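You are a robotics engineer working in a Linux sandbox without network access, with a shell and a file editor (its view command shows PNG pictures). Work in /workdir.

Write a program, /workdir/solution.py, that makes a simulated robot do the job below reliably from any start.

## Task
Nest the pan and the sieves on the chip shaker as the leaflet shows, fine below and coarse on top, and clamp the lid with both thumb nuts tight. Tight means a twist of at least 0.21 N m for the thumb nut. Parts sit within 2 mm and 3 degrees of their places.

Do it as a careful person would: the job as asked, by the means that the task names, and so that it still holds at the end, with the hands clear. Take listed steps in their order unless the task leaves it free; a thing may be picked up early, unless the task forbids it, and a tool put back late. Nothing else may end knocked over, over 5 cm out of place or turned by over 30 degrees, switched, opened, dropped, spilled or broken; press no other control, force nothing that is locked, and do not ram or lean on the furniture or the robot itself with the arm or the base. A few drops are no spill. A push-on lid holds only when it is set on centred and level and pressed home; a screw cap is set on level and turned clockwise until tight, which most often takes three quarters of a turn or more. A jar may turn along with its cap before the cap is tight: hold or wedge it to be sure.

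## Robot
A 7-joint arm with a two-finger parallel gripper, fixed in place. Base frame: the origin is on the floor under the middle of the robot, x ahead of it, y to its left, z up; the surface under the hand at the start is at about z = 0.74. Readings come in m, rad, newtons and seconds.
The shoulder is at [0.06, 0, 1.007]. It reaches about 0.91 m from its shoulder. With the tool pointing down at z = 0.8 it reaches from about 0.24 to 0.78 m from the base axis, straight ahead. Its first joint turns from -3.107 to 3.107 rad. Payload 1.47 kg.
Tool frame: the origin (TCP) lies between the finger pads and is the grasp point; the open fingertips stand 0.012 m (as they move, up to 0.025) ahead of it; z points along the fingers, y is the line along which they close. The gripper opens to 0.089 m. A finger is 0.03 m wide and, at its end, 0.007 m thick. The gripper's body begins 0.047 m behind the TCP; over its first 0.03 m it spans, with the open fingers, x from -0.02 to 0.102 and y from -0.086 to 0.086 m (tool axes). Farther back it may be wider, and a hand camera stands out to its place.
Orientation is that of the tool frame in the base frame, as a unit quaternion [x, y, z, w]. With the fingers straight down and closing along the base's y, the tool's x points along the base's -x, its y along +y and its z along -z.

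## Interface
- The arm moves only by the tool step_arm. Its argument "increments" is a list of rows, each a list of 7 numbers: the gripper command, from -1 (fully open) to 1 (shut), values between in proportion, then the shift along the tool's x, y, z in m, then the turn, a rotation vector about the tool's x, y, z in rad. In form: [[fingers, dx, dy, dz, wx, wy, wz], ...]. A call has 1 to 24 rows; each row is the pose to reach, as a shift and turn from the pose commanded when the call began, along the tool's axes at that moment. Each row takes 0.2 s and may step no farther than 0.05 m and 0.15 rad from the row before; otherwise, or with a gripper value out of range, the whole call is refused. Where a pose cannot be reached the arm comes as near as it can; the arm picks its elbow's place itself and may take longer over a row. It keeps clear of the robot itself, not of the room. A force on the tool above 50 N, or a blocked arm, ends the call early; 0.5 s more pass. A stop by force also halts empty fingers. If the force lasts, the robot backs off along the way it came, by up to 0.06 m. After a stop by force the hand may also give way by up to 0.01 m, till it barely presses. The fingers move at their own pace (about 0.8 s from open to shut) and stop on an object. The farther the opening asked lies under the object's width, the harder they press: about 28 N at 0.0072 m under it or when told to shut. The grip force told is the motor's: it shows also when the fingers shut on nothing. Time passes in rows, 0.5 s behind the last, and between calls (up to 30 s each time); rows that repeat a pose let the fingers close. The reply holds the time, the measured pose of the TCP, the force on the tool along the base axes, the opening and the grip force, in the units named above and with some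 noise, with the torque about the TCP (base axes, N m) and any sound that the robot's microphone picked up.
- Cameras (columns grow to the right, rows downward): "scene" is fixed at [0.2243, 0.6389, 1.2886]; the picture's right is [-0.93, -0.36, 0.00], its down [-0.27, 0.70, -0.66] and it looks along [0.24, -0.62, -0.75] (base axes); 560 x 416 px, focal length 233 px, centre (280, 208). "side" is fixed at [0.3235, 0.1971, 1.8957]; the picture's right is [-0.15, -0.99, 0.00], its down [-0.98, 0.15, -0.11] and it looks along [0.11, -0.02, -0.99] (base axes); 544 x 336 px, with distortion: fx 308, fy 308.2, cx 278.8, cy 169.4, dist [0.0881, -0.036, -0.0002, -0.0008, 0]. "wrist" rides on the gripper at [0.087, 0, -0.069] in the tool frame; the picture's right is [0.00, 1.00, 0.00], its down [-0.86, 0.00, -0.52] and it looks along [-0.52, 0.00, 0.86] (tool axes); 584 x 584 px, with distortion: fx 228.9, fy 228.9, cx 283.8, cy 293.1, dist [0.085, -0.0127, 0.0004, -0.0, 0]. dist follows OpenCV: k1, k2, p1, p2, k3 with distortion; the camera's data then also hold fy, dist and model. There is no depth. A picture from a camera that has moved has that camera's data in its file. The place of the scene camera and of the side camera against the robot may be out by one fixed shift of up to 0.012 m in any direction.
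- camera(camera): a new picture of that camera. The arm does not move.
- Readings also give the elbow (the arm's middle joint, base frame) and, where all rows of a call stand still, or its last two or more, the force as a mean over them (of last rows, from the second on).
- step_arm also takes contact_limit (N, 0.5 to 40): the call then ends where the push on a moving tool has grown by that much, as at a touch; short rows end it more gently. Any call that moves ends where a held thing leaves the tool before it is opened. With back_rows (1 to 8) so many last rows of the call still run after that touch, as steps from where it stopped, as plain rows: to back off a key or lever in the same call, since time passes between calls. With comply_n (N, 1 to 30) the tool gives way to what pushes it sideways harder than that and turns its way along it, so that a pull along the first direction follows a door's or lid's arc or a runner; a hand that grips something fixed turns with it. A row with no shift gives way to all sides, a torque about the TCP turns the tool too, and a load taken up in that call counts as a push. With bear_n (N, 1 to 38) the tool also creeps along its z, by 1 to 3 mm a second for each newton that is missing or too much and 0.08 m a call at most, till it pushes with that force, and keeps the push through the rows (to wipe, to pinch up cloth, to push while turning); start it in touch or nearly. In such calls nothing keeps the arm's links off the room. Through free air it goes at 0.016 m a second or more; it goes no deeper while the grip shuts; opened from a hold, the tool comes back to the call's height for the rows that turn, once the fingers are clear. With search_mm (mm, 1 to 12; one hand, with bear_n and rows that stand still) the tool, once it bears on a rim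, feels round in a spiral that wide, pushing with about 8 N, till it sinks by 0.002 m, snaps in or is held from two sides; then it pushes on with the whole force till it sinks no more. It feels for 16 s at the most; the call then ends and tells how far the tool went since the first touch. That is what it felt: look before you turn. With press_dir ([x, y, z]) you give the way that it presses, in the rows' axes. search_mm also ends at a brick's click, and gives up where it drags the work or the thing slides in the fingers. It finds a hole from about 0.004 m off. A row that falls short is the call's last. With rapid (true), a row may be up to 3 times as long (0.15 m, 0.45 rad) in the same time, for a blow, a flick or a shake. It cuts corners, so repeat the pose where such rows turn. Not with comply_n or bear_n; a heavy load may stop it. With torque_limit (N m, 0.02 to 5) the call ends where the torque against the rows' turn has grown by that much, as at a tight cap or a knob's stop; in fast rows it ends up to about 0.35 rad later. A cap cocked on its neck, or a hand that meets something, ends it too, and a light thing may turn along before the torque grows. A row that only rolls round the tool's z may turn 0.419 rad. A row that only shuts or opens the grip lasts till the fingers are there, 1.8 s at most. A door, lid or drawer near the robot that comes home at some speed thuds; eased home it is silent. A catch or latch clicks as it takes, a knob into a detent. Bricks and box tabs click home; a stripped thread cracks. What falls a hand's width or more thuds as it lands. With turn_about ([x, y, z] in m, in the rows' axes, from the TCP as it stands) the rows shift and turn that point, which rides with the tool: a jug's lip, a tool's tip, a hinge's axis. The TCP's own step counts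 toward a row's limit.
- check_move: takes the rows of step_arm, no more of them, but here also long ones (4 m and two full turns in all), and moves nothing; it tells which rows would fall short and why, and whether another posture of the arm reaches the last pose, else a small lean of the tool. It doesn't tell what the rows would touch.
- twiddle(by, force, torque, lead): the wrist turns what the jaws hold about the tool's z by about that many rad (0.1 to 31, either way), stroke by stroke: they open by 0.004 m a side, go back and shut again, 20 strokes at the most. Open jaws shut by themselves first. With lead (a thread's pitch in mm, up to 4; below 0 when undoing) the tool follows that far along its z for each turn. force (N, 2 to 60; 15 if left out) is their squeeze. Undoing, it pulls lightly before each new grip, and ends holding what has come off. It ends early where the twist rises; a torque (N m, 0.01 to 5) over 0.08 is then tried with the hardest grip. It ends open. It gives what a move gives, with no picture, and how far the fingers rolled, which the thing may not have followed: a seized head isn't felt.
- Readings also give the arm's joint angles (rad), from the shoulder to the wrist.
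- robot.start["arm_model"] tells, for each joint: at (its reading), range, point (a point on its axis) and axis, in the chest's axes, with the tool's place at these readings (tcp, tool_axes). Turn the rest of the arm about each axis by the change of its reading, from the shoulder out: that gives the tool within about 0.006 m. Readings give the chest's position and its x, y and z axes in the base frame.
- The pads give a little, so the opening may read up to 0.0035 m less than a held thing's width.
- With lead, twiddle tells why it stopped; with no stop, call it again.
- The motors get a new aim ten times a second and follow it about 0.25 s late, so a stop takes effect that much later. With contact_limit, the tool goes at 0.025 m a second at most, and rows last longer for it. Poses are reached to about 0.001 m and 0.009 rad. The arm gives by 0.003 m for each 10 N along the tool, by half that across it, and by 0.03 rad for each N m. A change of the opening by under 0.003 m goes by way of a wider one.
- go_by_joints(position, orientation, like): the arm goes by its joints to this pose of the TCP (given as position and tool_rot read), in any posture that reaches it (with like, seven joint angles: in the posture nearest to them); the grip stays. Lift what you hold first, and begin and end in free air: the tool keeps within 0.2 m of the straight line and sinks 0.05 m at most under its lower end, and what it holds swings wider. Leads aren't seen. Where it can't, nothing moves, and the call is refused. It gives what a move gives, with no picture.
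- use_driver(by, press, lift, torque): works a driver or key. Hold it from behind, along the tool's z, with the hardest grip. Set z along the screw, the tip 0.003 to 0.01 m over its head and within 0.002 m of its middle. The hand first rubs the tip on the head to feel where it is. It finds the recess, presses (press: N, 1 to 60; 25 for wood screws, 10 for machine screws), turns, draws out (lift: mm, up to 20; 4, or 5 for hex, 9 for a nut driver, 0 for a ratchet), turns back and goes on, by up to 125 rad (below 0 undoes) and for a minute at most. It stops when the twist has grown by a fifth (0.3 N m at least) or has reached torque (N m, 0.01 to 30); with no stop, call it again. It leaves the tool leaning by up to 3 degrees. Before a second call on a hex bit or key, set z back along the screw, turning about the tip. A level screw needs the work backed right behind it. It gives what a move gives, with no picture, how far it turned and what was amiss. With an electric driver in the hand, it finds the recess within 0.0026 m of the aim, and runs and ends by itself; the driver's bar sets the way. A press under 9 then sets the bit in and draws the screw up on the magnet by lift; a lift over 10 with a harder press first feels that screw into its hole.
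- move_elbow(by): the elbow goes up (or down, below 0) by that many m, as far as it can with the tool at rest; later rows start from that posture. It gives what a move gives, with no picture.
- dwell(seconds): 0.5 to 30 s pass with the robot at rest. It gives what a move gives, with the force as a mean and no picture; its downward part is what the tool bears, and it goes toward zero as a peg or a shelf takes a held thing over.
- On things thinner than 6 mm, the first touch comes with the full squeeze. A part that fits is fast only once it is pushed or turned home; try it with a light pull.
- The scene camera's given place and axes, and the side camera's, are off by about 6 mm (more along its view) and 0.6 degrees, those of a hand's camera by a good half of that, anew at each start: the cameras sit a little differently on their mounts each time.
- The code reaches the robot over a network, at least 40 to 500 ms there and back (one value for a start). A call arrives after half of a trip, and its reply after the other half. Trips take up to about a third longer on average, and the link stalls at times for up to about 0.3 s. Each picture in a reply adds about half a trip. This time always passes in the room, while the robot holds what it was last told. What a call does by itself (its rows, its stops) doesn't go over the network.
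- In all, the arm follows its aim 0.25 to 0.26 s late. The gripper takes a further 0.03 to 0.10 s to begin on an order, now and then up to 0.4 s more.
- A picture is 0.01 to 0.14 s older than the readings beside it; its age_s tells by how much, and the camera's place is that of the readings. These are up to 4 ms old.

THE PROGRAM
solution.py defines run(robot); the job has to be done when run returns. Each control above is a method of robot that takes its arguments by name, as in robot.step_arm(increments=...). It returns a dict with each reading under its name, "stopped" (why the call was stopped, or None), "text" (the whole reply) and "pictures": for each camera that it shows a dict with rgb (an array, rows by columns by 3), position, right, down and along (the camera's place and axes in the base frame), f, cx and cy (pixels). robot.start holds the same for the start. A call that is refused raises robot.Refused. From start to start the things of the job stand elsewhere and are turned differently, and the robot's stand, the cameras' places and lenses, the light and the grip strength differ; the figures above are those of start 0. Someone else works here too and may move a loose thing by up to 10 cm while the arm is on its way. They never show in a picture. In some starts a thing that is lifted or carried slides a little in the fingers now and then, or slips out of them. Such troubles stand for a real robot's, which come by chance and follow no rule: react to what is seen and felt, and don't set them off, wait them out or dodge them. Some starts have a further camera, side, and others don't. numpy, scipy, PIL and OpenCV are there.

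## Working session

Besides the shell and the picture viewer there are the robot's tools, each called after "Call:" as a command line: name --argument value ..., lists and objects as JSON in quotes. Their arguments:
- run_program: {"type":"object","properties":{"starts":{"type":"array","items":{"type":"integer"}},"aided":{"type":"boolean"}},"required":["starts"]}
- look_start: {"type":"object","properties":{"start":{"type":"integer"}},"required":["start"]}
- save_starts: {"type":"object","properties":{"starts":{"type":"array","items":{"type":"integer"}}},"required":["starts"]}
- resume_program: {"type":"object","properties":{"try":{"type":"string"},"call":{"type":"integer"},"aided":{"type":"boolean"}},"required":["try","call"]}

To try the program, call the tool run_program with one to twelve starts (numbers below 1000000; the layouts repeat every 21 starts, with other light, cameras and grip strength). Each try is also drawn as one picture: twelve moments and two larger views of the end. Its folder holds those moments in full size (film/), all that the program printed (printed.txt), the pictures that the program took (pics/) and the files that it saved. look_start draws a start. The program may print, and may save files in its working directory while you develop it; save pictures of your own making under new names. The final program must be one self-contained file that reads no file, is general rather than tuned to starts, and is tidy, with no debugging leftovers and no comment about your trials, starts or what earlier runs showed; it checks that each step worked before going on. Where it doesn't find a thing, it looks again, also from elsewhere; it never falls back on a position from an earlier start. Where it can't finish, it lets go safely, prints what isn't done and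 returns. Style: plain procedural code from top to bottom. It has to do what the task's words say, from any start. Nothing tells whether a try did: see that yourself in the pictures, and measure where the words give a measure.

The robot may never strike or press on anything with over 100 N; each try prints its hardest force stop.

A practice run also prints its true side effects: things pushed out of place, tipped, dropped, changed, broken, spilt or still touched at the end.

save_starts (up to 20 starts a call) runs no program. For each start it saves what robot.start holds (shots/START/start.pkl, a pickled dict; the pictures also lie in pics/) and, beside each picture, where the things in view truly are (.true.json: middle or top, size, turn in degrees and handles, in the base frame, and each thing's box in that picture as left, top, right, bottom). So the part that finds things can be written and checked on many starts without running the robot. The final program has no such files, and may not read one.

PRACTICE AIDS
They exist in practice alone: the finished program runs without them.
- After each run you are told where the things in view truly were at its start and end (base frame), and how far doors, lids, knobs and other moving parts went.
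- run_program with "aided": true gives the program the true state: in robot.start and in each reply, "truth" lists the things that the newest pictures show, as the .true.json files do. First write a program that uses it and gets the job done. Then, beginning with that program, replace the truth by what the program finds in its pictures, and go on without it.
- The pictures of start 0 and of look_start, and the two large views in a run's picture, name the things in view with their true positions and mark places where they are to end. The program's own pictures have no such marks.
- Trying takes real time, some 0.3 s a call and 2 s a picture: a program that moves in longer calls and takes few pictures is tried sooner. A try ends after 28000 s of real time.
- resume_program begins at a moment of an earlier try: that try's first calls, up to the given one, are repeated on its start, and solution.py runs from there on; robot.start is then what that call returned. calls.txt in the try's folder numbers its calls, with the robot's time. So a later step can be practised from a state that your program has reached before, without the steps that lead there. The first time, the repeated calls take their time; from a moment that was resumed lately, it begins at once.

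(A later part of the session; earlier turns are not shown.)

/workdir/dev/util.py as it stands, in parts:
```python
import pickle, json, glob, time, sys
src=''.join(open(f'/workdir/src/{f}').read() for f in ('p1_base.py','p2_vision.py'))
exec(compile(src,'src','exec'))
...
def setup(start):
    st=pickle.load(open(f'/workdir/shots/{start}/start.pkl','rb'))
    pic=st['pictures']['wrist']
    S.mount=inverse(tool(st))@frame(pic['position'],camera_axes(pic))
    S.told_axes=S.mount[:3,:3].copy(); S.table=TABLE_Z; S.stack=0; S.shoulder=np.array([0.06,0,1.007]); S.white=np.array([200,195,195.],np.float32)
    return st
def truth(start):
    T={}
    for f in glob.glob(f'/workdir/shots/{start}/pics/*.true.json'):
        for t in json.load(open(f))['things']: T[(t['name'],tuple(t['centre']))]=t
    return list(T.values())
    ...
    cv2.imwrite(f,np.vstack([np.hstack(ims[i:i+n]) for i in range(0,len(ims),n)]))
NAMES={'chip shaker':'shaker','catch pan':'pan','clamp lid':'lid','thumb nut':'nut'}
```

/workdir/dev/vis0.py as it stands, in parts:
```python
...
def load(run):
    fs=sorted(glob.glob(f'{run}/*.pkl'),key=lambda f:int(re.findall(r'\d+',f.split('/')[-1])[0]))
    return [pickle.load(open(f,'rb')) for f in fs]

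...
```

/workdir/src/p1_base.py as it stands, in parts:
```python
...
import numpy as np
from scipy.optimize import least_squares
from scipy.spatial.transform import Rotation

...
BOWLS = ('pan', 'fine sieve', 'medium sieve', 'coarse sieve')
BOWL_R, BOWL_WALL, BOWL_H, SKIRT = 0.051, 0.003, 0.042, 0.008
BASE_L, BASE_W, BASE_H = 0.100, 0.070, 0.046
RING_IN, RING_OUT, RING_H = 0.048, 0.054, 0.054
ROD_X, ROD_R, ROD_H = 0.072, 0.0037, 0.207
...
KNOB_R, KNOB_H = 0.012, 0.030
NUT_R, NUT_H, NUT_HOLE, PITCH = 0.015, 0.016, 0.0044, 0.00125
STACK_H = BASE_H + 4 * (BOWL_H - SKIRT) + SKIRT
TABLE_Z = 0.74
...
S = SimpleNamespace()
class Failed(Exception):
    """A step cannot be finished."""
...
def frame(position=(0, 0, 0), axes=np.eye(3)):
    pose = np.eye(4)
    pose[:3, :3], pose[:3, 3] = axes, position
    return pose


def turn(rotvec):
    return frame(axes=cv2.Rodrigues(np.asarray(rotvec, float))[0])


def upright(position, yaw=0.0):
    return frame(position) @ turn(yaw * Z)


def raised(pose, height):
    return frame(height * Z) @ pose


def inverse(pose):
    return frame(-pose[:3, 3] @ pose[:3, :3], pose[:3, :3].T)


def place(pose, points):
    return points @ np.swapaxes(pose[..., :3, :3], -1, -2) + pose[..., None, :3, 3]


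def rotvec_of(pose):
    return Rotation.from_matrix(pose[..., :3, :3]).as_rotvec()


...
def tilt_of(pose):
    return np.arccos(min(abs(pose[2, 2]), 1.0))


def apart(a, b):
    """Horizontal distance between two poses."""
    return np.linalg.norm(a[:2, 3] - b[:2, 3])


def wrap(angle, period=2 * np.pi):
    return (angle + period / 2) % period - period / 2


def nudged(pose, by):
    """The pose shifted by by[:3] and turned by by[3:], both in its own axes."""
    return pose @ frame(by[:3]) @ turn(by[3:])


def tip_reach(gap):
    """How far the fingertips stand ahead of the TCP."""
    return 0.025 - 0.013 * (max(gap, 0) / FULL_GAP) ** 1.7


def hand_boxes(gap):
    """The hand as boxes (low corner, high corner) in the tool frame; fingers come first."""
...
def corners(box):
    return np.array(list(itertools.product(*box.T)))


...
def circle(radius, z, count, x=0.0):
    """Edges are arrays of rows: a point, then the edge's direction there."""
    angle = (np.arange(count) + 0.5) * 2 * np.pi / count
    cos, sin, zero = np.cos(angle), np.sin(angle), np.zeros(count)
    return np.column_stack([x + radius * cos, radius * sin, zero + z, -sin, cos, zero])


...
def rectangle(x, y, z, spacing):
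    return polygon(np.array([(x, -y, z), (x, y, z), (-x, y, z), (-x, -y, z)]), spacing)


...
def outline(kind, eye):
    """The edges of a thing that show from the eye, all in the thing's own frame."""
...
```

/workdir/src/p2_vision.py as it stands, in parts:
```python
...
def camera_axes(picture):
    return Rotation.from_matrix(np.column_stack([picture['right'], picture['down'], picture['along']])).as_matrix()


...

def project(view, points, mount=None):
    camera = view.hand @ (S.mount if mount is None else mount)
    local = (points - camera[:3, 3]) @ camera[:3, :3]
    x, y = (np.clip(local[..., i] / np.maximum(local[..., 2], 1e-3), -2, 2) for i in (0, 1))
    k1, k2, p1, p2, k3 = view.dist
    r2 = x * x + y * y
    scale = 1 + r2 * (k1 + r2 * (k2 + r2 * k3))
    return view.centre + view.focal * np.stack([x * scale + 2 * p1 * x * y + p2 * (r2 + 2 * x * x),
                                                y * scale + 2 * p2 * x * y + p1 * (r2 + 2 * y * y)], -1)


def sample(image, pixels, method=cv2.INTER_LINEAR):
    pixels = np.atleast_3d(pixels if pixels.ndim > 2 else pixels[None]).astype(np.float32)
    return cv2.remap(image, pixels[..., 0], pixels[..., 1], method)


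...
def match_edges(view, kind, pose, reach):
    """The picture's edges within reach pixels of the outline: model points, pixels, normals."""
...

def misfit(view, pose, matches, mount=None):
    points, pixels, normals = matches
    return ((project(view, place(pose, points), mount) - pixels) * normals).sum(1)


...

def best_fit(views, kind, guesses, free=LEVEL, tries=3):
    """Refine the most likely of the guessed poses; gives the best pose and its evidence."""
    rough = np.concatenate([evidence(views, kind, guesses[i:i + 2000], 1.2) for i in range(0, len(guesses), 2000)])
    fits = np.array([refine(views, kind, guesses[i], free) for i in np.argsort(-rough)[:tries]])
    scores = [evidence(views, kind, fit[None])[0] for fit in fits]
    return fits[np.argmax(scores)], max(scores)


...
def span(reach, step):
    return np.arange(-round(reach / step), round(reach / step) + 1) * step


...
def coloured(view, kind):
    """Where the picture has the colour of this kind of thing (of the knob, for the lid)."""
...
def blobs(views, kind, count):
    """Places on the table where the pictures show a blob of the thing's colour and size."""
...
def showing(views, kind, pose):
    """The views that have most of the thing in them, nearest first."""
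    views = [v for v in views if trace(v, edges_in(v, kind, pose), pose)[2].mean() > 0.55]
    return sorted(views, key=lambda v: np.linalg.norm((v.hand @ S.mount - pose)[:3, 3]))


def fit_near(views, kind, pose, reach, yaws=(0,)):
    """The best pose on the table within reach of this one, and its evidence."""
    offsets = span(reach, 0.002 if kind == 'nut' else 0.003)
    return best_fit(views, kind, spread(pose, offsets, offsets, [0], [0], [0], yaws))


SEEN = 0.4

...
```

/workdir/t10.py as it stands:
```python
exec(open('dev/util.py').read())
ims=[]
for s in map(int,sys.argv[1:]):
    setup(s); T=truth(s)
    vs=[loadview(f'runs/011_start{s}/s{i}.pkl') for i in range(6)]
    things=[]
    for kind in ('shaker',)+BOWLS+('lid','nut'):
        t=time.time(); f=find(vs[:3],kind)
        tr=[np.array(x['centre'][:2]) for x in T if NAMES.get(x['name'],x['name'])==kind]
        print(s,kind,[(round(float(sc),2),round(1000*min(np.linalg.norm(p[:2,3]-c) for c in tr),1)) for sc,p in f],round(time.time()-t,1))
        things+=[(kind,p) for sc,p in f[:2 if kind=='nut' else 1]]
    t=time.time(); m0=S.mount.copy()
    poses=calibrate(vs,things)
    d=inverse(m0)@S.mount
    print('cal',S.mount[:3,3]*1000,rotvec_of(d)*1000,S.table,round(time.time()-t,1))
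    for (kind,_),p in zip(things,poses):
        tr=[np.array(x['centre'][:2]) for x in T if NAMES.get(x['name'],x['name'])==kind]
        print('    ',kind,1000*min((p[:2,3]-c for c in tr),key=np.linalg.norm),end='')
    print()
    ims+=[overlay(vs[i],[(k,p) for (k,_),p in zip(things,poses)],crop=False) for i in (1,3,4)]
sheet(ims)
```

```bash
cd /workdir; python3 - <<'E'
import re
s=open('src/p2_vision.py').read()
a=s.index('def misfit('); b=s.index('def best_fit(')
s=s[:a]+'''def linearise(view, pose, matches):
    """Misfit of the matches in pixels, and its rates for a nudge of the thing and of the camera."""
    points, pixels, normals = matches
    world, camera = place(pose, points), view.hand @ S.mount
    here = project(view, world)
    pull = np.column_stack([((project(view, world + 1e-5 * axis) - here) * normals).sum(1) for axis in (X, Y, Z)]) / 1e-5
    on_thing, on_camera = pull @ pose[:3, :3], -pull @ camera[:3, :3]
    return (((here - pixels) * normals).sum(1), np.hstack([on_thing, np.cross(points, on_thing)]),
            np.hstack([on_camera, np.cross(place(inverse(camera), world), on_camera)]))


def solve(misfit, rates, slack, scale):
    """The change that best removes the misfit, with little heed to outliers; slack is its likely size."""
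    rates, change = rates * slack, np.zeros(len(slack))
    for width in scale * np.geomspace(6, 1, 10):
        weighted = rates.T / (1 + ((misfit + rates @ change) / width) ** 2)
        change = -np.linalg.solve(weighted @ rates + 0.1 * np.eye(len(slack)), weighted @ misfit)
    return change * slack


# How freely a fit may shift and turn a thing along its own axes.
LEVEL = np.array([0.005, 0.005, 0, 0, 0, 0.1])
UPRIGHT = np.array([0.005, 0.005, 0.005, 0, 0, 0.1])
FREE = np.array([0.005, 0.005, 0.005, 0.1, 0.1, 0.1])


def refine(views, kind, pose, slack=LEVEL, reaches=(3, 2, 1.5, 1.5)):
    """Fit the pose to the edges, to a fraction of a pixel."""
    for reach in reaches:
        misfits, rates, _ = zip(*(linearise(view, pose, match_edges(view, kind, pose, reach)) for view in views))
        pose = nudged(pose, solve(np.concatenate(misfits), np.vstack(rates), slack, reach / 5))
    return pose


'''+s[b:]
s=s.replace("def best_fit(views, kind, guesses, free=LEVEL, tries=3):","def best_fit(views, kind, guesses, slack=LEVEL, tries=5):").replace("guesses[i], free)","guesses[i], slack)")
s=s.replace('''def project(view, points, mount=None):
    camera = view.hand @ (S.mount if mount is None else mount)''','''def project(view, points):
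    camera = view.hand @ S.mount''')
a=s.index('SEEN = 0.4')
s=s[:a]+'''def colour_share(view, kind, pose):
    """How much of the thing's body has the right colour in the picture."""
    radius, height = {'nut': (0.010, NUT_H), 'lid': (0.006, KNOB_H), 'shaker': (0.064, BASE_H)}.get(
        kind, (BOWL_R - 0.002, BOWL_H - 0.002))
    pixels = project(view, place(pose, circle(radius, height, 36)[:, :3]))
    return sample(coloured(view, kind), pixels).sum() / max(sample(view.open, pixels).sum(), 12)


SEEN = 0.5


def find(views, kind):
    """The poses of the things of a kind that stand on the table in these views, surest first."""
    reach, yaws = {'nut': (0.008, [0]), 'lid': (0.009, span(np.pi / 2, 0.06)),
                   'shaker': (0.021, span(np.pi / 2, 0.05))}.get(kind, (0.039, [0]))
    found = []
    for spot in blobs(views, kind, 2 if kind == 'shaker' else 8):
        for view in showing(views, kind, upright(spot))[:2]:
            pose, score = fit_near([view], kind, upright(spot), reach, yaws)
            if score > SEEN and colour_share(view, kind, pose) > 0.5:
                found.append((score, pose))
                break
    poses = []
    for score, pose in sorted(found, key=lambda item: -item[0]):
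        if all(apart(pose, other) > 0.025 for _, other in poses):
            poses.append((score, pose))
    return poses


def calibrate(views, things):
    """Fit the camera's mount, the table's height and the things' poses to all views together."""
    poses = [pose for _, pose in things]
    slack = np.concatenate([[0.005] * 6, [TABLE_SLACK], np.tile([0.005, 0.005, 0.1], len(poses))])
    for first in (True, False, False, False):
        misfits, rates = [], []
        for index, ((kind, _), pose) in enumerate(zip(things, poses)):
            for view in showing(views, kind, pose):
                local, score = fit_near([view], kind, pose, 0.012) if first else (pose, 1)
                if score > SEEN:
                    misfit, by_thing, by_camera = linearise(view, pose, match_edges(view, kind, local, 1.5))
                    rows = np.zeros((len(misfit), len(slack)))
                    rows[:, :6], rows[:, 6] = by_camera, by_thing[:, 2]
                    rows[:, 7 + 3 * index:10 + 3 * index] = by_thing[:, [0, 1, 5]]
                    misfits.append(misfit)
                    rates.append(rows)
        change = solve(np.concatenate(misfits), np.vstack(rates), slack, 1.0 if first else 0.3)
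        S.mount, S.table = nudged(S.mount, change[:6]), S.table + change[6]
        poses = [nudged(pose, (x, y, change[6], 0, 0, yaw)) for pose, (x, y, yaw) in zip(poses, change[7:].reshape(-1, 3))]
    return poses


TABLE_SLACK = 0.005
'''
open('src/p2_vision.py','w').write(s)
s=open('src/p1_base.py').read().replace("from scipy.optimize import least_squares\n","")
open('src/p1_base.py','w').write(s)
E
sed -i 's/round(1000\*min(np.linalg.norm(p\[:2,3\]-c) for c in tr),1)/round(float(1000*min(np.linalg.norm(p[:2,3]-c) for c in tr)),1)/' t10.py; python3 t10.py 9 3 1 7 8 17
```

```text
9 shaker [] 4.1
9 pan [(0.76, 5.7)] 0.9
9 fine sieve [(0.77, 5.2)] 0.3
9 medium sieve [(0.76, 5.2)] 0.2
9 coarse sieve [(0.75, 6.0)] 0.2
9 lid [(0.71, 5.4)] 1.4
9 nut [(0.84, 5.8), (0.84, 5.1)] 0.7
cal [ 85.0822  -0.7052 -68.4892] [-4.6419 -0.1326  0.5779] 0.7385760286618366 2.2
     pan [ 0.7964 -0.1918]     fine sieve [-0.2428  0.3373]     medium sieve [0.5836 0.35  ]     coarse sieve [0.713  0.5449]     lid [-0.4614  0.7857]     nut [0.5919 0.3079]     nut [0.4567 0.1227]
3 shaker [(0.71, 4.1)] 1.3
3 pan [(0.72, 5.7)] 0.7
3 fine sieve [(0.75, 4.8)] 0.2
3 medium sieve [(0.76, 6.0)] 0.2
3 coarse sieve [(0.78, 3.2)] 0.5
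3 lid [(0.75, 6.7)] 1.3
3 nut [(0.84, 5.4), (0.69, 2.5)] 0.4
cal [ 88.1762  -3.4495 -65.9999] [ 2.0144 -0.9775 -4.8785] 0.738741560243014 2.4
     shaker [ 0.6665 -0.5568]     pan [ 0.1244 -0.0092]     fine sieve [ 0.3534 -0.0636]     medium sieve [ 0.3944 -0.8298]     coarse sieve [0.297 0.148]     lid [-0.6246  0.6601]     nut [ 0.2955 -0.2581]     nut [-0.2384  0.11  ]
1 shaker [(0.75, 0.5)] 1.3
1 pan [(0.74, 4.7)] 0.8
1 fine sieve [(0.78, 5.0)] 0.6
1 medium sieve [(0.73, 3.9)] 0.2
1 coarse sieve [(0.72, 2.4)] 0.2
1 lid [(0.79, 3.2)] 1.6
1 nut [(0.78, 3.5), (0.78, 2.8)] 0.5
cal [ 92.0687  -2.973  -73.4062] [-3.7766  4.5066 -7.8247] 0.7388376211122822 2.2
     shaker [0.2983 0.9371]     pan [0.2134 0.5138]     fine sieve [-0.6463  0.8318]     medium sieve [0.2556 0.8476]     coarse sieve [-0.082  1.638]     lid [-0.8265  0.7733]     nut [0.0719 0.457 ]     nut [-0.211   1.2639]
7 shaker [(0.65, 4.6)] 0.7
7 pan [(0.7, 5.6)] 0.8
7 fine sieve [(0.71, 5.7)] 0.2
7 medium sieve [] 0.2
7 coarse sieve [(0.74, 6.3)] 0.2
7 lid [] 1.1
7 nut [(0.82, 4.3), (0.81, 3.2)] 0.4
cal [ 87.6391  -0.5161 -68.8613] [-4.3441 -3.0812 -5.9157] 0.7386696101042639 2.2
     shaker [-0.0192 -0.3171]     pan [-0.3879 -0.582 ]     fine sieve [ 0.9928 -0.8953]     coarse sieve [ 1.0984 -0.8679]     nut [ 0.1218 -0.2417]     nut [-0.1764  0.4771]
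8 shaker [(0.69, 4.2)] 1.3
8 pan [(0.73, 7.1)] 0.8
8 fine sieve [(0.68, 11.0)] 0.2
8 medium sieve [(0.72, 11.9)] 0.2
8 coarse sieve [(0.76, 12.3)] 0.4
8 lid [] 1.3
8 nut [(0.83, 3.8), (0.81, 7.5)] 0.5
cal [ 90.6409  -2.9815 -76.7547] [4.7587 1.3105 1.2549] 0.7394304007813143 2.0
     shaker [ 0.447  -0.2569]     pan [ 0.3807 -0.2302]     fine sieve [ 0.4064 -0.0289]     medium sieve [ 1.2501 -0.5425]     coarse sieve [ 0.5575 -0.4768]     nut [ 0.0638 -0.8325]     nut [-0.2132 -0.4757]
17 shaker [(0.79, 4.4)] 1.9
17 pan [(0.81, 5.4)] 0.8
17 fine sieve [(0.75, 5.1)] 0.2
17 medium sieve [(0.77, 3.2)] 0.3
17 coarse sieve [(0.76, 3.1)] 0.3
17 lid [(0.72, 5.0)] 1.0
17 nut [(0.87, 4.9), (0.79, 3.8)] 0.5
cal [ 88.7048   0.5036 -65.9437] [ 0.2956  0.2316 -1.2065] 0.739678259158635 2.5
     shaker [0.2406 0.0682]     pan [-0.2413  0.2013]     fine sieve [ 0.7408 -0.0496]     medium sieve [ 0.6216 -0.3008]     coarse sieve [ 0.7434 -0.3441]     lid [-0.1775  0.572 ]     nut [0.4864 0.8324]     nut [0.0454 0.1999]
```

```bash
cd /workdir; cat > src/p3_plan.py <<'E'


# ---------------------------------------------------------------- the arm's reach and room

DOWN = frame(axes=np.diag([1.0, -1.0, -1.0]))
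CARRY = 0.29


def arm(joints):
    """For rows of joint angles: the tool's poses, the joints' centres and their axes."""
    moved = np.tile(np.eye(4), (len(joints), 1, 1))
    centres, axes = [], []
    for point, axis, angle in zip(S.points, S.axes, (joints - S.at).T):
        centres.append(place(moved, point[None])[:, 0])
        axes.append(moved[:, :3, :3] @ axis)
        step = np.tile(np.eye(4), (len(joints), 1, 1))
        step[:, :3, :3] = Rotation.from_rotvec(angle[:, None] * axis).as_matrix()
        step[:, :3, 3] = point - step[:, :3, :3] @ point
        moved = moved @ step
    return moved @ S.tool_at, np.stack(centres, 1), np.stack(axes, 1)


def bearing(pose):
    return np.arctan2(pose[..., 1, 3] - S.shoulder[1], pose[..., 0, 3] - S.shoulder[0])


def postures(poses):
    """Joint angles with the elbow straight up for each pose, and the reach to spare (below 0: out of reach)."""
    joints = np.tile([0, 0.4, 0, 1.5, 0, 1.2, 0], (len(poses), 1))
    joints[:, 0] = bearing(poses)
    joints[:, 6] = wrap(joints[:, 0] - np.arctan2(poses[:, 1, 0] + poses[:, 0, 1], poses[:, 0, 0] - poses[:, 1, 1]))
    used = [0, 1, 3, 4, 5, 6]
    for _ in range(25):
        tools, centres, axes = arm(joints)
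        twist = Rotation.from_matrix(poses[:, :3, :3] @ tools[:, :3, :3].swapaxes(1, 2)).as_rotvec()
        error = np.hstack([poses[:, :3, 3] - tools[:, :3, 3], 0.3 * twist])
        rates = np.concatenate([np.cross(axes, tools[:, None, :3, 3] - centres), 0.3 * axes], 2)[:, used]
        step = np.linalg.solve(rates @ rates.swapaxes(1, 2) + 2e-4 * np.eye(6), rates @ error[..., None])[..., 0]
        joints[:, used] += np.clip(step, -0.25, 0.25)
        joints[:, 3] = np.maximum(joints[:, 3], 0.1)
    inside = ((joints > S.limits[:, 0] + 0.1) & (joints < S.limits[:, 1] - 0.1)).all(1) & (np.abs(joints[:, 6]) < 2.6)
    spare = S.arm_length - 0.010 - np.linalg.norm(centres[:, 5] - S.shoulder, axis=1)
    return joints, np.where(inside & (np.linalg.norm(error, axis=1) < 0.001), spare, -1)


def obstacles(without=None, stack=True):
    """Points on the shaker and on the loose parts; the part at the pose 'without' is left out."""
    fixed = [rectangle(BASE_L, BASE_W, BASE_H, 0.008)]
    fixed += [circle(ROD_R, z, 4, x) for x in (ROD_X, -ROD_X) for z in np.linspace(BASE_H, ROD_H, 20)]
    if stack:
        fixed += [circle(RING_OUT, z, 36) for z in np.arange(max(S.stack, RING_H), BASE_H, -0.015)]
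    if S.lid_on:
        fixed += [circle(radius, STACK_H + KNOB_H, 12, x) for radius, x in ((KNOB_R, 0), (NUT_R, ROD_X), (NUT_R, -ROD_X))
                  if stack or x == 0]
    cloud = [place(S.shaker, np.vstack(fixed)[:, :3])]
    for kind, pose in S.loose:
        if without is None or apart(pose, without) > 0.012:
            cloud.append(place(pose, outline(kind, Z)[::2, :3]))
    return np.vstack(cloud)


def room(joints, gap, cloud, load=None):
    """The least distance from the hand, its load and the arm to the cloud and the table, over rows of joints."""
    tools, centres, axes = arm(joints)
    boxes = hand_boxes(gap)
    if load is not None:
        boxes = np.concatenate([boxes, load[None]])
    local = ((cloud - tools[:, None, :3, 3]) @ tools[:, :3, :3])[:, :, None]
    least = np.linalg.norm(np.maximum(np.maximum(boxes[:, 0] - local, local - boxes[:, 1]), 0), axis=3).min()
    least = min(least, place(tools, np.vstack([corners(box) for box in boxes[2:]]))[..., 2].min() - S.table)
    shoulder, elbow, wrist = centres[:, 1], centres[:, 3], centres[:, 5]
    fork = wrist - 0.055 * axes[:, 5]
    for start, end, radius in ((shoulder, elbow, 0.06), (elbow, wrist, 0.048), (fork, fork - 0.12 * axes[:, 4], 0.045)):
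        offset, link = cloud - start[:, None], (end - start)[:, None]
        share = np.clip((offset * link).sum(2) / (link * link).sum(2), 0, 1)
        least = min(least, np.linalg.norm(offset - share[..., None] * link, axis=2).min() - radius)
    return least


def leaned(pose, height, lean):
    """The pose at this height over the table, with the fingers swung away from the robot by lean."""
    angle = bearing(pose)
    axes = turn(lean * np.array([np.sin(angle), -np.cos(angle), 0]))[:3, :3] @ pose[:3, :3]
    return frame((pose[0, 3], pose[1, 3], S.table + height), axes)


def approach(finals, costs, gaps, rise, cloud):
    """The best way down to one of the final tool poses: from carrying height by way of a pose just above it."""
    leans = (0, 0.08, 0.16, 0.24, 0.32, 0.4)
    poses = np.array([[final, raised(final, rise)] + [leaned(final, CARRY, lean) for lean in leans] for final in finals])
    joints, spare = postures(poses.reshape(-1, 4, 4))
    joints, spare = joints.reshape(len(finals), -1, 7), spare.reshape(len(finals), -1)
    least = spare[:, :2].min(1)
    costs = costs + 0.05 * joints[:, 0, 6] ** 2 + 20 * np.maximum(0.015 - least, 0)
    best = None
    for i in np.argsort(costs):
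        if best and costs[i] > best.cost:
            break
        if least[i] < 0 or spare[i, 2:].max() < 0:
            continue
        top = 2 + np.argmax(spare[i, 2:] >= 0)
        path = np.vstack([np.linspace(joints[i, 0], joints[i, 1], 3), np.linspace(joints[i, 1], joints[i, top], 8)[1:]])
        clear = room(path, gaps[i], cloud)
        cost = costs[i] + 100 * max(0.015 - clear, 0)
        if clear > 0.003 and (not best or cost < best.cost):
            best = SimpleNamespace(final=poses[i, 0], hover=poses[i, top], gap=gaps[i], cost=cost, clear=clear, index=i)
    return best


# ---------------------------------------------------------------- grips

def rim_grip(side):
    """The tool's pose in a bowl's frame, pinching its wall."""
    return frame((0, side * (BOWL_R - BOWL_WALL / 2), BOWL_H + 0.002)) @ DOWN


def knob_grip(floor, lean):
    """The tool's pose around an upright knob or nut, the pads' lower corner just above floor."""
    tip = (0.02 * lean + 0.015 * (np.cos(lean) - 1), 0, floor + 0.015 * np.sin(lean))
    return frame(tip) @ DOWN @ turn(lean * Y) @ frame(-tip_reach(0.028) * Z)


def nut_grip(lean):
    return knob_grip(0.0035, lean)


def grips(kind):
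    """The ways to hold a part, best first: cost and the tool's pose in the part's frame."""
    if kind in BOWLS:
        return [(0, rim_grip(side)) for side in (1, -1)]
    if kind == 'nut':
        return [(4 * lean, nut_grip(lean)) for lean in (0, 0.1, 0.2, 0.3, 0.4, 0.5, 0.6)]
    return sorted(((4 * lean + np.cos(yaw) ** 2, turn(yaw * Z) @ knob_grip(0.011, lean))
                   for lean in (0, 0.1, 0.2, 0.3, 0.4) for yaw in np.arange(12) * np.pi / 12), key=lambda grip: grip[0])


def alike(kind, pose):
    """The poses in which the part stands just the same."""
    count = 2 if kind == 'lid' else 24
    return [pose @ turn(2 * np.pi * k / count * Z) for k in range(count)]


def open_gap(kind):
    return 0.03 if kind in BOWLS else 0.048


def way_to_take(kind, pose, grip):
    """A far bowl is pinched with the hand leaning in over it; it then swings into line with the pads."""
    leans = (0, 0.1, 0.2, 0.3, 0.4, 0.5, 0.6, 0.7) if kind in BOWLS else (0,)
    options = [(same @ grip @ turn(-np.sign(grip[1, 3]) * lean * X), 3 * lean, open_gap(kind) + 0.04 * lean)
               for lean in leans for same in alike(kind, pose)]
    finals, costs, gaps = map(np.array, zip(*options))
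    return approach(finals, costs, gaps, 0.055, obstacles(pose, stack=apart(pose, S.shaker) > 0.09))


def way_to_put(kind, goal, grip):
    finals = np.array([same @ grip for same in alike(kind, goal)])
    gaps = np.full(len(finals), open_gap(kind))
    return approach(finals, np.zeros(len(finals)), gaps, 0.03, obstacles(stack=apart(goal, S.shaker) > 0.09))


def choose_grip(kind, pose, goal):
    """The way to take the part, with a grip that also lets it be put at its goal."""
    best = None
    for cost, grip in grips(kind):
        if best and cost > best.cost - 0.2:
            break
        put = way_to_put(kind, goal, grip)
        take = put and way_to_take(kind, pose, grip)
        if take and (not best or cost + put.cost + take.cost < best.cost):
            best = take
            best.cost, best.grip = cost + put.cost + take.cost, grip
    if not best:
        raise Failed(f'the {kind} cannot be reached with a grip that is clear of the other things')
    return best


def strokes_at(nut):
    """The grip and the widest range of yaws in which the hand can turn the nut at this pose."""
    yaws = bearing(nut) + span(1.8, 0.1)
    cloud = obstacles(stack=False)
    for lean in (0, 0.1, 0.2, 0.3, 0.4, 0.5):
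        joints, spare = postures(np.array([upright(nut[:3, 3], yaw) @ nut_grip(lean) for yaw in yaws]))
        good = [more > 0.004 and room(row[None], open_gap('nut'), cloud) > 0.004 for row, more in zip(joints, spare)]
        runs = [list(run) for ok, run in itertools.groupby(range(len(yaws)), key=good.__getitem__) if ok]
        run = max(runs, key=len, default=[])
        if len(run) > 16:
            return nut_grip(lean), yaws[run[-1]], yaws[run[0]]
    raise Failed('the hand cannot turn the nut where it is')
E
cat > src/p5_setup.py <<'E'


def set_up(robot):
    """Take the arm's and the camera's data from the start."""
    start = robot.start
    model, picture = start['arm_model'], start['pictures']['wrist']
    chest = frame(start['chest position'])
    S.robot, S.reading, S.gap = robot, start, start['finger_gap']
    S.at, S.limits, S.axes = (np.array(model[key], float) for key in ('at', 'range', 'axis'))
    S.axes /= np.linalg.norm(S.axes, axis=1, keepdims=True)
    S.points = place(chest, np.array(model['point']))
    S.tool_at = chest @ frame(model['tcp'], Rotation.from_matrix(np.transpose(model['tool_axes'])).as_matrix())
    S.shoulder = S.points[1]
    S.arm_length = np.linalg.norm(np.diff(S.points[[1, 3, 5]], axis=0), axis=1).sum()
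    S.mount = inverse(hand()) @ frame(picture['position'], camera_axes(picture))
    S.told_axes = S.mount[:3, :3].copy()
    S.white = np.array([200, 195, 195], np.float32)
    S.table, S.shaker, S.stack, S.lid_on = TABLE_Z, None, 0, False
    S.loose, S.left = [], [*BOWLS, 'lid', 'nut', 'nut']
    S.load = None


def hand():
    return frame(S.reading['position'], Rotation.from_quat(S.reading['tool_rot']).as_matrix())
E
cat > dev/util.py.new <<'E'
E
rm dev/util.py.new
python3 - <<'E'
s=open('/workdir/dev/util.py').read()
s=s.replace("for f in ('p1_base.py','p2_vision.py'))","for f in sorted(__import__('os').listdir('/workdir/src')) if f.endswith('.py'))")
a=s.index("    pic=st['pictures']['wrist']"); b=s.index("    return st")
s=s[:a]+"    set_up(SimpleNamespace(start=st))\n"+s[b:]
open('/workdir/dev/util.py','w').write(s)
E
cat > t11.py <<'E'
exec(open('dev/util.py').read())
for s in map(int,sys.argv[1:]):
    st=setup(s); T=truth(s)
    tools,c,a=arm(np.array([st['joint angles']])); e=inverse(tools[0])@hand()
    P=lambda t:upright((*t['centre'][:2],0.74),np.radians(t['yaw']))
    S.loose=[(NAMES.get(t['name'],t['name']),P(t)) for t in T if t['name']!='chip shaker']
    S.shaker=[P(t) for t in T if t['name']=='chip shaker'][0]
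    sc=st['pictures']['scene']; aim=sc['position']+sc['along']*(0.74-sc['position'][2])/sc['along'][2]
    bs=[bearing(p) for k,p in S.loose]
    out=f'{s:2d} fk {np.abs(e[:3,3]).max()*1000:.1f} {np.abs(rotvec_of(e)).max()*1000:.1f} aim {min(bs)-bearing(frame(aim)):.2f} {max(bs)-bearing(frame(aim)):.2f} |'
    t0=time.time()
    for i,kind in enumerate(list(S.left)):
        item=[x for x in S.loose if x[0]==kind][0]
        goal=raised(S.shaker,BASE_H+i*0.034) if i<4 else raised(S.shaker,STACK_H) if i==4 else S.shaker@frame((ROD_X*(1 if i==5 else -1),0,ROD_H-0.004))
        try:
            w=choose_grip(kind,item[1],goal)
            S.loose=[x for x in S.loose if x is not item]
            p=way_to_put(kind,goal,w.grip)
            out+=f' {kind[:4]} L{tilt_of(w.final):.1f}/{tilt_of(w.hover):.1f} c{w.clear*1000:.0f},{p.clear*1000:.0f}'
            if kind=='lid': out+=f' y{np.degrees(np.arctan2(w.grip[1,0],w.grip[0,0])):.0f}'
            if kind=='nut':
                g,hi,lo=strokes_at(goal); out+=f' S{tilt_of(g):.1f},{hi-lo:.1f}'
        except Failed as f: out+=f' {kind} FAIL'
        if i<4: S.stack=BASE_H+i*0.034+BOWL_H
        if i==4: S.lid_on=True
    print(out,f'{time.time()-t0:.1f}s')
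E
python3 t11.py $(seq 0 20)
```

```text
 0 fk 0.7 1.5 aim -1.01 0.48 | pan L0.0/0.0 c26,14 fine L0.0/0.0 c39,14 medi L0.0/0.0 c39,20 coar L0.1/0.3 c36,17 lid L0.0/0.0 c32,29 y90 nut L0.0/0.0 c20,17 S0.0,3.6 nut L0.1/0.1 c24,21 S0.0,3.6 6.7s
 1 fk 0.4 0.5 aim -0.90 0.30 | pan L0.0/0.2 c39,14 fine L0.0/0.0 c39,14 medi L0.1/0.3 c36,37 coar L0.0/0.2 c39,52 lid L0.0/0.0 c32,29 y90 nut L0.0/0.0 c24,21 S0.0,3.6 nut L0.0/0.2 c15,21 S0.0,3.6 4.4s
 2 fk 0.7 0.6 aim -0.17 0.97 | pan L0.1/0.3 c16,12 fine L0.0/0.0 c39,14 medi L0.3/0.5 c29,20 coar L0.0/0.2 c39,40 lid L0.0/0.0 c32,29 y90 nut L0.0/0.0 c16,20 S0.0,3.6 nut L0.0/0.0 c24,21 S0.0,3.6 4.5s
 3 fk 0.8 2.1 aim -1.00 0.28 | pan L0.0/0.0 c39,11 fine L0.0/0.0 c39,14 medi L0.3/0.5 c29,15 coar L0.0/0.0 c39,16 lid L0.1/0.1 c32,30 y90 nut L0.0/0.0 c24,17 S0.0,3.6 nut L0.3/0.3 c23,21 S0.3,1.6 5.2s
 4 fk 0.2 0.9 aim -0.47 0.58 | pan L0.0/0.2 c39,14 fine L0.0/0.2 c39,14 medi L0.0/0.2 c39,15 coar L0.0/0.0 c39,40 lid L0.0/0.0 c32,29 y90 nut L0.0/0.2 c24,20 S0.0,3.6 nut L0.0/0.0 c24,21 S0.0,3.6 4.7s
 5 fk 1.0 0.9 aim -1.02 0.13 | pan L0.2/0.4 c32,14 fine L0.0/0.0 c39,14 medi L0.5/0.7 c21,15 coar L0.0/0.2 c39,40 lid L0.0/0.0 c32,29 y90 nut L0.0/0.0 c18,20 S0.0,3.6 nut L0.0/0.0 c24,21 S0.0,3.6 7.5s
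 6 fk 0.4 1.2 aim -0.79 0.33 | pan L0.0/0.0 c39,14 fine L0.0/0.0 c33,13 medi L0.3/0.5 c29,20 coar L0.0/0.1 c39,17 lid L0.0/0.0 c32,29 y90 nut L0.0/0.0 c24,17 S0.0,3.6 nut FAIL 6.5s
 7 fk 0.4 0.5 aim -0.67 0.38 | pan L0.0/0.1 c39,14 fine L0.1/0.2 c20,13 medi L0.0/0.0 c39,20 coar L0.0/0.1 c39,17 lid L0.0/0.0 c32,29 y90 nut L0.0/0.0 c8,16 S0.0,3.6 nut L0.0/0.0 c24,18 S0.0,3.6 7.1s
 8 fk 0.3 1.2 aim -0.04 0.90 | pan L0.0/0.0 c39,14 fine L0.0/0.2 c39,13 medi L0.6/0.8 c11,15 coar L0.0/0.0 c39,16 lid L0.0/0.0 c32,29 y90 nut L0.0/0.0 c24,17 S0.0,3.6 nut L0.0/0.0 c24,16 S0.0,3.6 5.9s
 9 fk 0.5 1.8 aim -0.93 0.30 | pan L0.0/0.2 c39,14 fine L0.0/0.2 c39,14 medi L0.0/0.2 c39,33 coar L0.0/0.2 c29,42 lid L0.0/0.0 c32,29 y90 nut L0.0/0.0 c24,21 S0.0,3.6 nut L0.0/0.0 c24,21 S0.0,3.6 3.8s
10 fk 0.4 0.7 aim -0.53 0.73 | pan L0.0/0.1 c22,14 fine L0.0/0.2 c39,14 medi L0.2/0.4 c32,33 coar L0.0/0.0 c39,52 lid L0.0/0.0 c32,29 y90 nut L0.2/0.2 c24,22 S0.2,2.0 nut L0.0/0.0 c24,21 S0.0,3.6 4.9s
11 fk 0.2 1.4 aim -0.36 0.63 | pan L0.2/0.4 c31,14 fine L0.0/0.0 c39,14 medi L0.0/0.0 c39,33 coar L0.0/0.2 c39,42 lid L0.0/0.0 c32,29 y90 nut L0.1/0.1 c24,21 S0.1,2.8 nut L0.0/0.2 c24,21 S0.0,3.6 5.4s
12 fk 0.5 0.9 aim -0.71 0.47 | pan L0.4/0.6 c25,14 fine L0.0/0.1 c39,14 medi L0.0/0.0 c21,15 coar L0.0/0.1 c39,40 lid L0.0/0.0 c32,29 y90 nut L0.0/0.2 c20,20 S0.0,3.6 nut L0.1/0.3 c24,21 S0.0,3.6 4.6s
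13 fk 0.2 1.0 aim -1.00 0.29 | pan L0.0/0.1 c39,14 fine L0.0/0.0 c39,14 medi L0.0/0.0 c32,33 coar L0.1/0.3 c36,42 lid L0.0/0.0 c32,29 y90 nut L0.0/0.0 c24,21 S0.0,3.6 nut L0.0/0.0 c24,21 S0.0,3.6 4.6s
14 fk 0.3 0.7 aim -0.58 0.47 | pan L0.0/0.0 c39,14 fine L0.1/0.3 c36,13 medi L0.0/0.1 c39,20 coar L0.0/0.2 c39,16 lid L0.0/0.0 c32,29 y90 nut L0.0/0.0 c24,16 S0.0,3.6 nut L0.0/0.0 c24,16 S0.0,3.6 5.3s
15 fk 0.3 0.7 aim -0.78 0.32 | pan L0.0/0.2 c39,14 fine L0.0/0.0 c39,14 medi L0.0/0.0 c39,33 coar L0.0/0.0 c39,42 lid L0.0/0.0 c32,29 y90 nut L0.1/0.1 c19,21 S0.1,2.2 nut L0.0/0.0 c20,21 S0.0,3.6 5.7s
16 fk 0.7 1.0 aim -0.61 0.70 | pan L0.0/0.0 c39,14 fine L0.0/0.2 c33,14 medi L0.0/0.0 c39,20 coar L0.0/0.0 c39,33 lid L0.0/0.0 c32,29 y90 nut L0.1/0.1 c24,21 S0.1,2.4 nut L0.0/0.0 c24,20 S0.0,3.6 3.7s
17 fk 0.2 2.6 aim -0.70 0.41 | pan L0.0/0.0 c39,14 fine L0.2/0.4 c32,13 medi L0.0/0.0 c39,20 coar L0.0/0.1 c39,16 lid L0.0/0.0 c32,29 y90 nut L0.0/0.0 c24,18 S0.0,3.6 nut L0.0/0.0 c24,16 S0.0,3.6 4.4s
18 fk 0.4 1.6 aim -0.11 1.13 | pan L0.0/0.2 c39,14 fine L0.0/0.0 c39,14 medi L0.0/0.2 c39,15 coar L0.0/0.0 c39,40 lid L0.0/0.0 c32,29 y90 nut L0.0/0.0 c12,21 S0.0,3.6 nut L0.0/0.0 c24,20 S0.0,3.6 3.7s
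19 fk 0.2 0.9 aim -0.77 0.53 | pan L0.2/0.4 c32,14 fine L0.0/0.0 c39,14 medi L0.0/0.0 c31,33 coar L0.0/0.0 c39,42 lid L0.0/0.0 c32,29 y90 nut L0.0/0.1 c24,21 S0.0,3.6 nut L0.0/0.0 c24,21 S0.0,3.6 3.7s
20 fk 0.6 0.9 aim -0.62 0.68 | pan L0.0/0.0 c39,14 fine L0.0/0.0 c39,14 medi L0.0/0.0 c39,32 coar L0.0/0.2 c39,42 lid L0.0/0.0 c32,29 y90 nut L0.0/0.2 c12,21 S0.0,3.6 nut L0.0/0.0 c16,21 S0.0,3.6 2.7s
```

```bash
cd /workdir; cat > t12.py <<'E'
exec(open('dev/util.py').read())
s=6
st=setup(s); T=truth(s)
P=lambda t:upright((*t['centre'][:2],0.74),np.radians(t['yaw']))
S.shaker=[P(t) for t in T if t['name']=='chip shaker'][0]
nut=max([P(t) for t in T if t['name']=='thumb nut'],key=lambda p:p[0,3])
print(nut[:3,3],S.shaker[:3,3],place(S.shaker,np.array([[ROD_X,0,0],[-ROD_X,0,0]])),[(t['name'],t['centre'],t['yaw']) for t in T])
for stack,lid in ((0,False),(STACK_H,True)):
  S.stack=stack; S.lid_on=lid
  cloud=obstacles()
  for lean in (0.2,0.3,0.4,0.5,0.6,0.7,0.8,0.9):
    poses=np.array([upright(nut[:3,3],bearing(nut)+y)@nut_grip(lean) for y in span(1.8,0.2)])
    j,sp=postures(poses)
    print(lean,' '.join(f'{room(q[None],0.048,cloud)*1000:4.0f}' if x>0 else '   .' for q,x in zip(j,sp)))
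E
python3 t12.py
```

```text
[ 0.767 -0.307  0.74 ] [ 0.623 -0.205  0.74 ] [[ 0.6355 -0.2759  0.74  ]
 [ 0.6105 -0.1341  0.74  ]] [('chip shaker', [0.623, -0.205, 0.844], -80.0), ('catch pan', [0.311, -0.328, 0.761], -79.0), ('fine sieve', [0.727, 0.136, 0.761], -13.0), ('medium sieve', [0.689, -0.515, 0.761], -81.0), ('coarse sieve', [0.732, -0.003, 0.761], -103.0), ('clamp lid', [0.393, -0.03, 0.755], 148.0), ('thumb nut', [0.424, -0.154, 0.748], 176.0), ('thumb nut', [0.767, -0.307, 0.748], -64.0)]
0.2    .    .    .    .    .    .    .    .    .    .    .    .    .    .    .    .    .    .    .
0.3    .    .    .    .    .    .    9    3    1   -4   -7   -8   -5    .    .    .    .    .    .
0.4    .    .    .    .    .    9    4   -2   -1   -3   -8  -12  -12   -6    .    .    .    .    .
0.5    .    .    .    .    .    6    2   -3    0    0    0   -5  -11   -6    .    .    .    .    .
0.6    .    .    .    .   -3    2    3   -3    0    0    0    0   -5   -2    3    .    .    .    .
0.7    .    .    .    .  -14   -5    0   -3    0    0    0    0   -0    0    0    .    .    .    .
0.8    .    .    .    .  -25  -16    0    0    0    0    0    0    0    0    0    .    .    .    .
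0.9    .    .    .    .  -34  -30    0    0    0    0   -1    0    0    0    0    .    .    .    .
0.2    .    .    .    .    .    .    .    .    .    .    .    .    .    .    .    .    .    .    .
0.3    .    .    .    .    .    .  -13  -15  -17  -21  -23  -21  -17    .    .    .    .    .    .
0.4    .    .    .    .    .  -19  -27  -31  -29  -22  -24  -29  -28  -22    .    .    .    .    .
0.5    .    .    .    .    .  -28  -38  -40  -25  -22  -21  -19  -27  -23    .    .    .    .    .
0.6    .    .    .    .  -20  -34  -44  -27  -37  -43  -31  -25  -19  -18   -1    .    .    .    .
0.7    .    .    .    .  -30  -32  -44  -26  -32  -40  -33  -28  -18   -9    0    .    .    .    .
0.8    .    .    .    .  -41  -33  -37  -28  -22  -29  -38  -28  -20    0    0    .    .    .    .
0.9    .    .    .    .  -45  -43  -30  -25  -23  -19  -43  -30  -16    0    0    .    .    .    .
```

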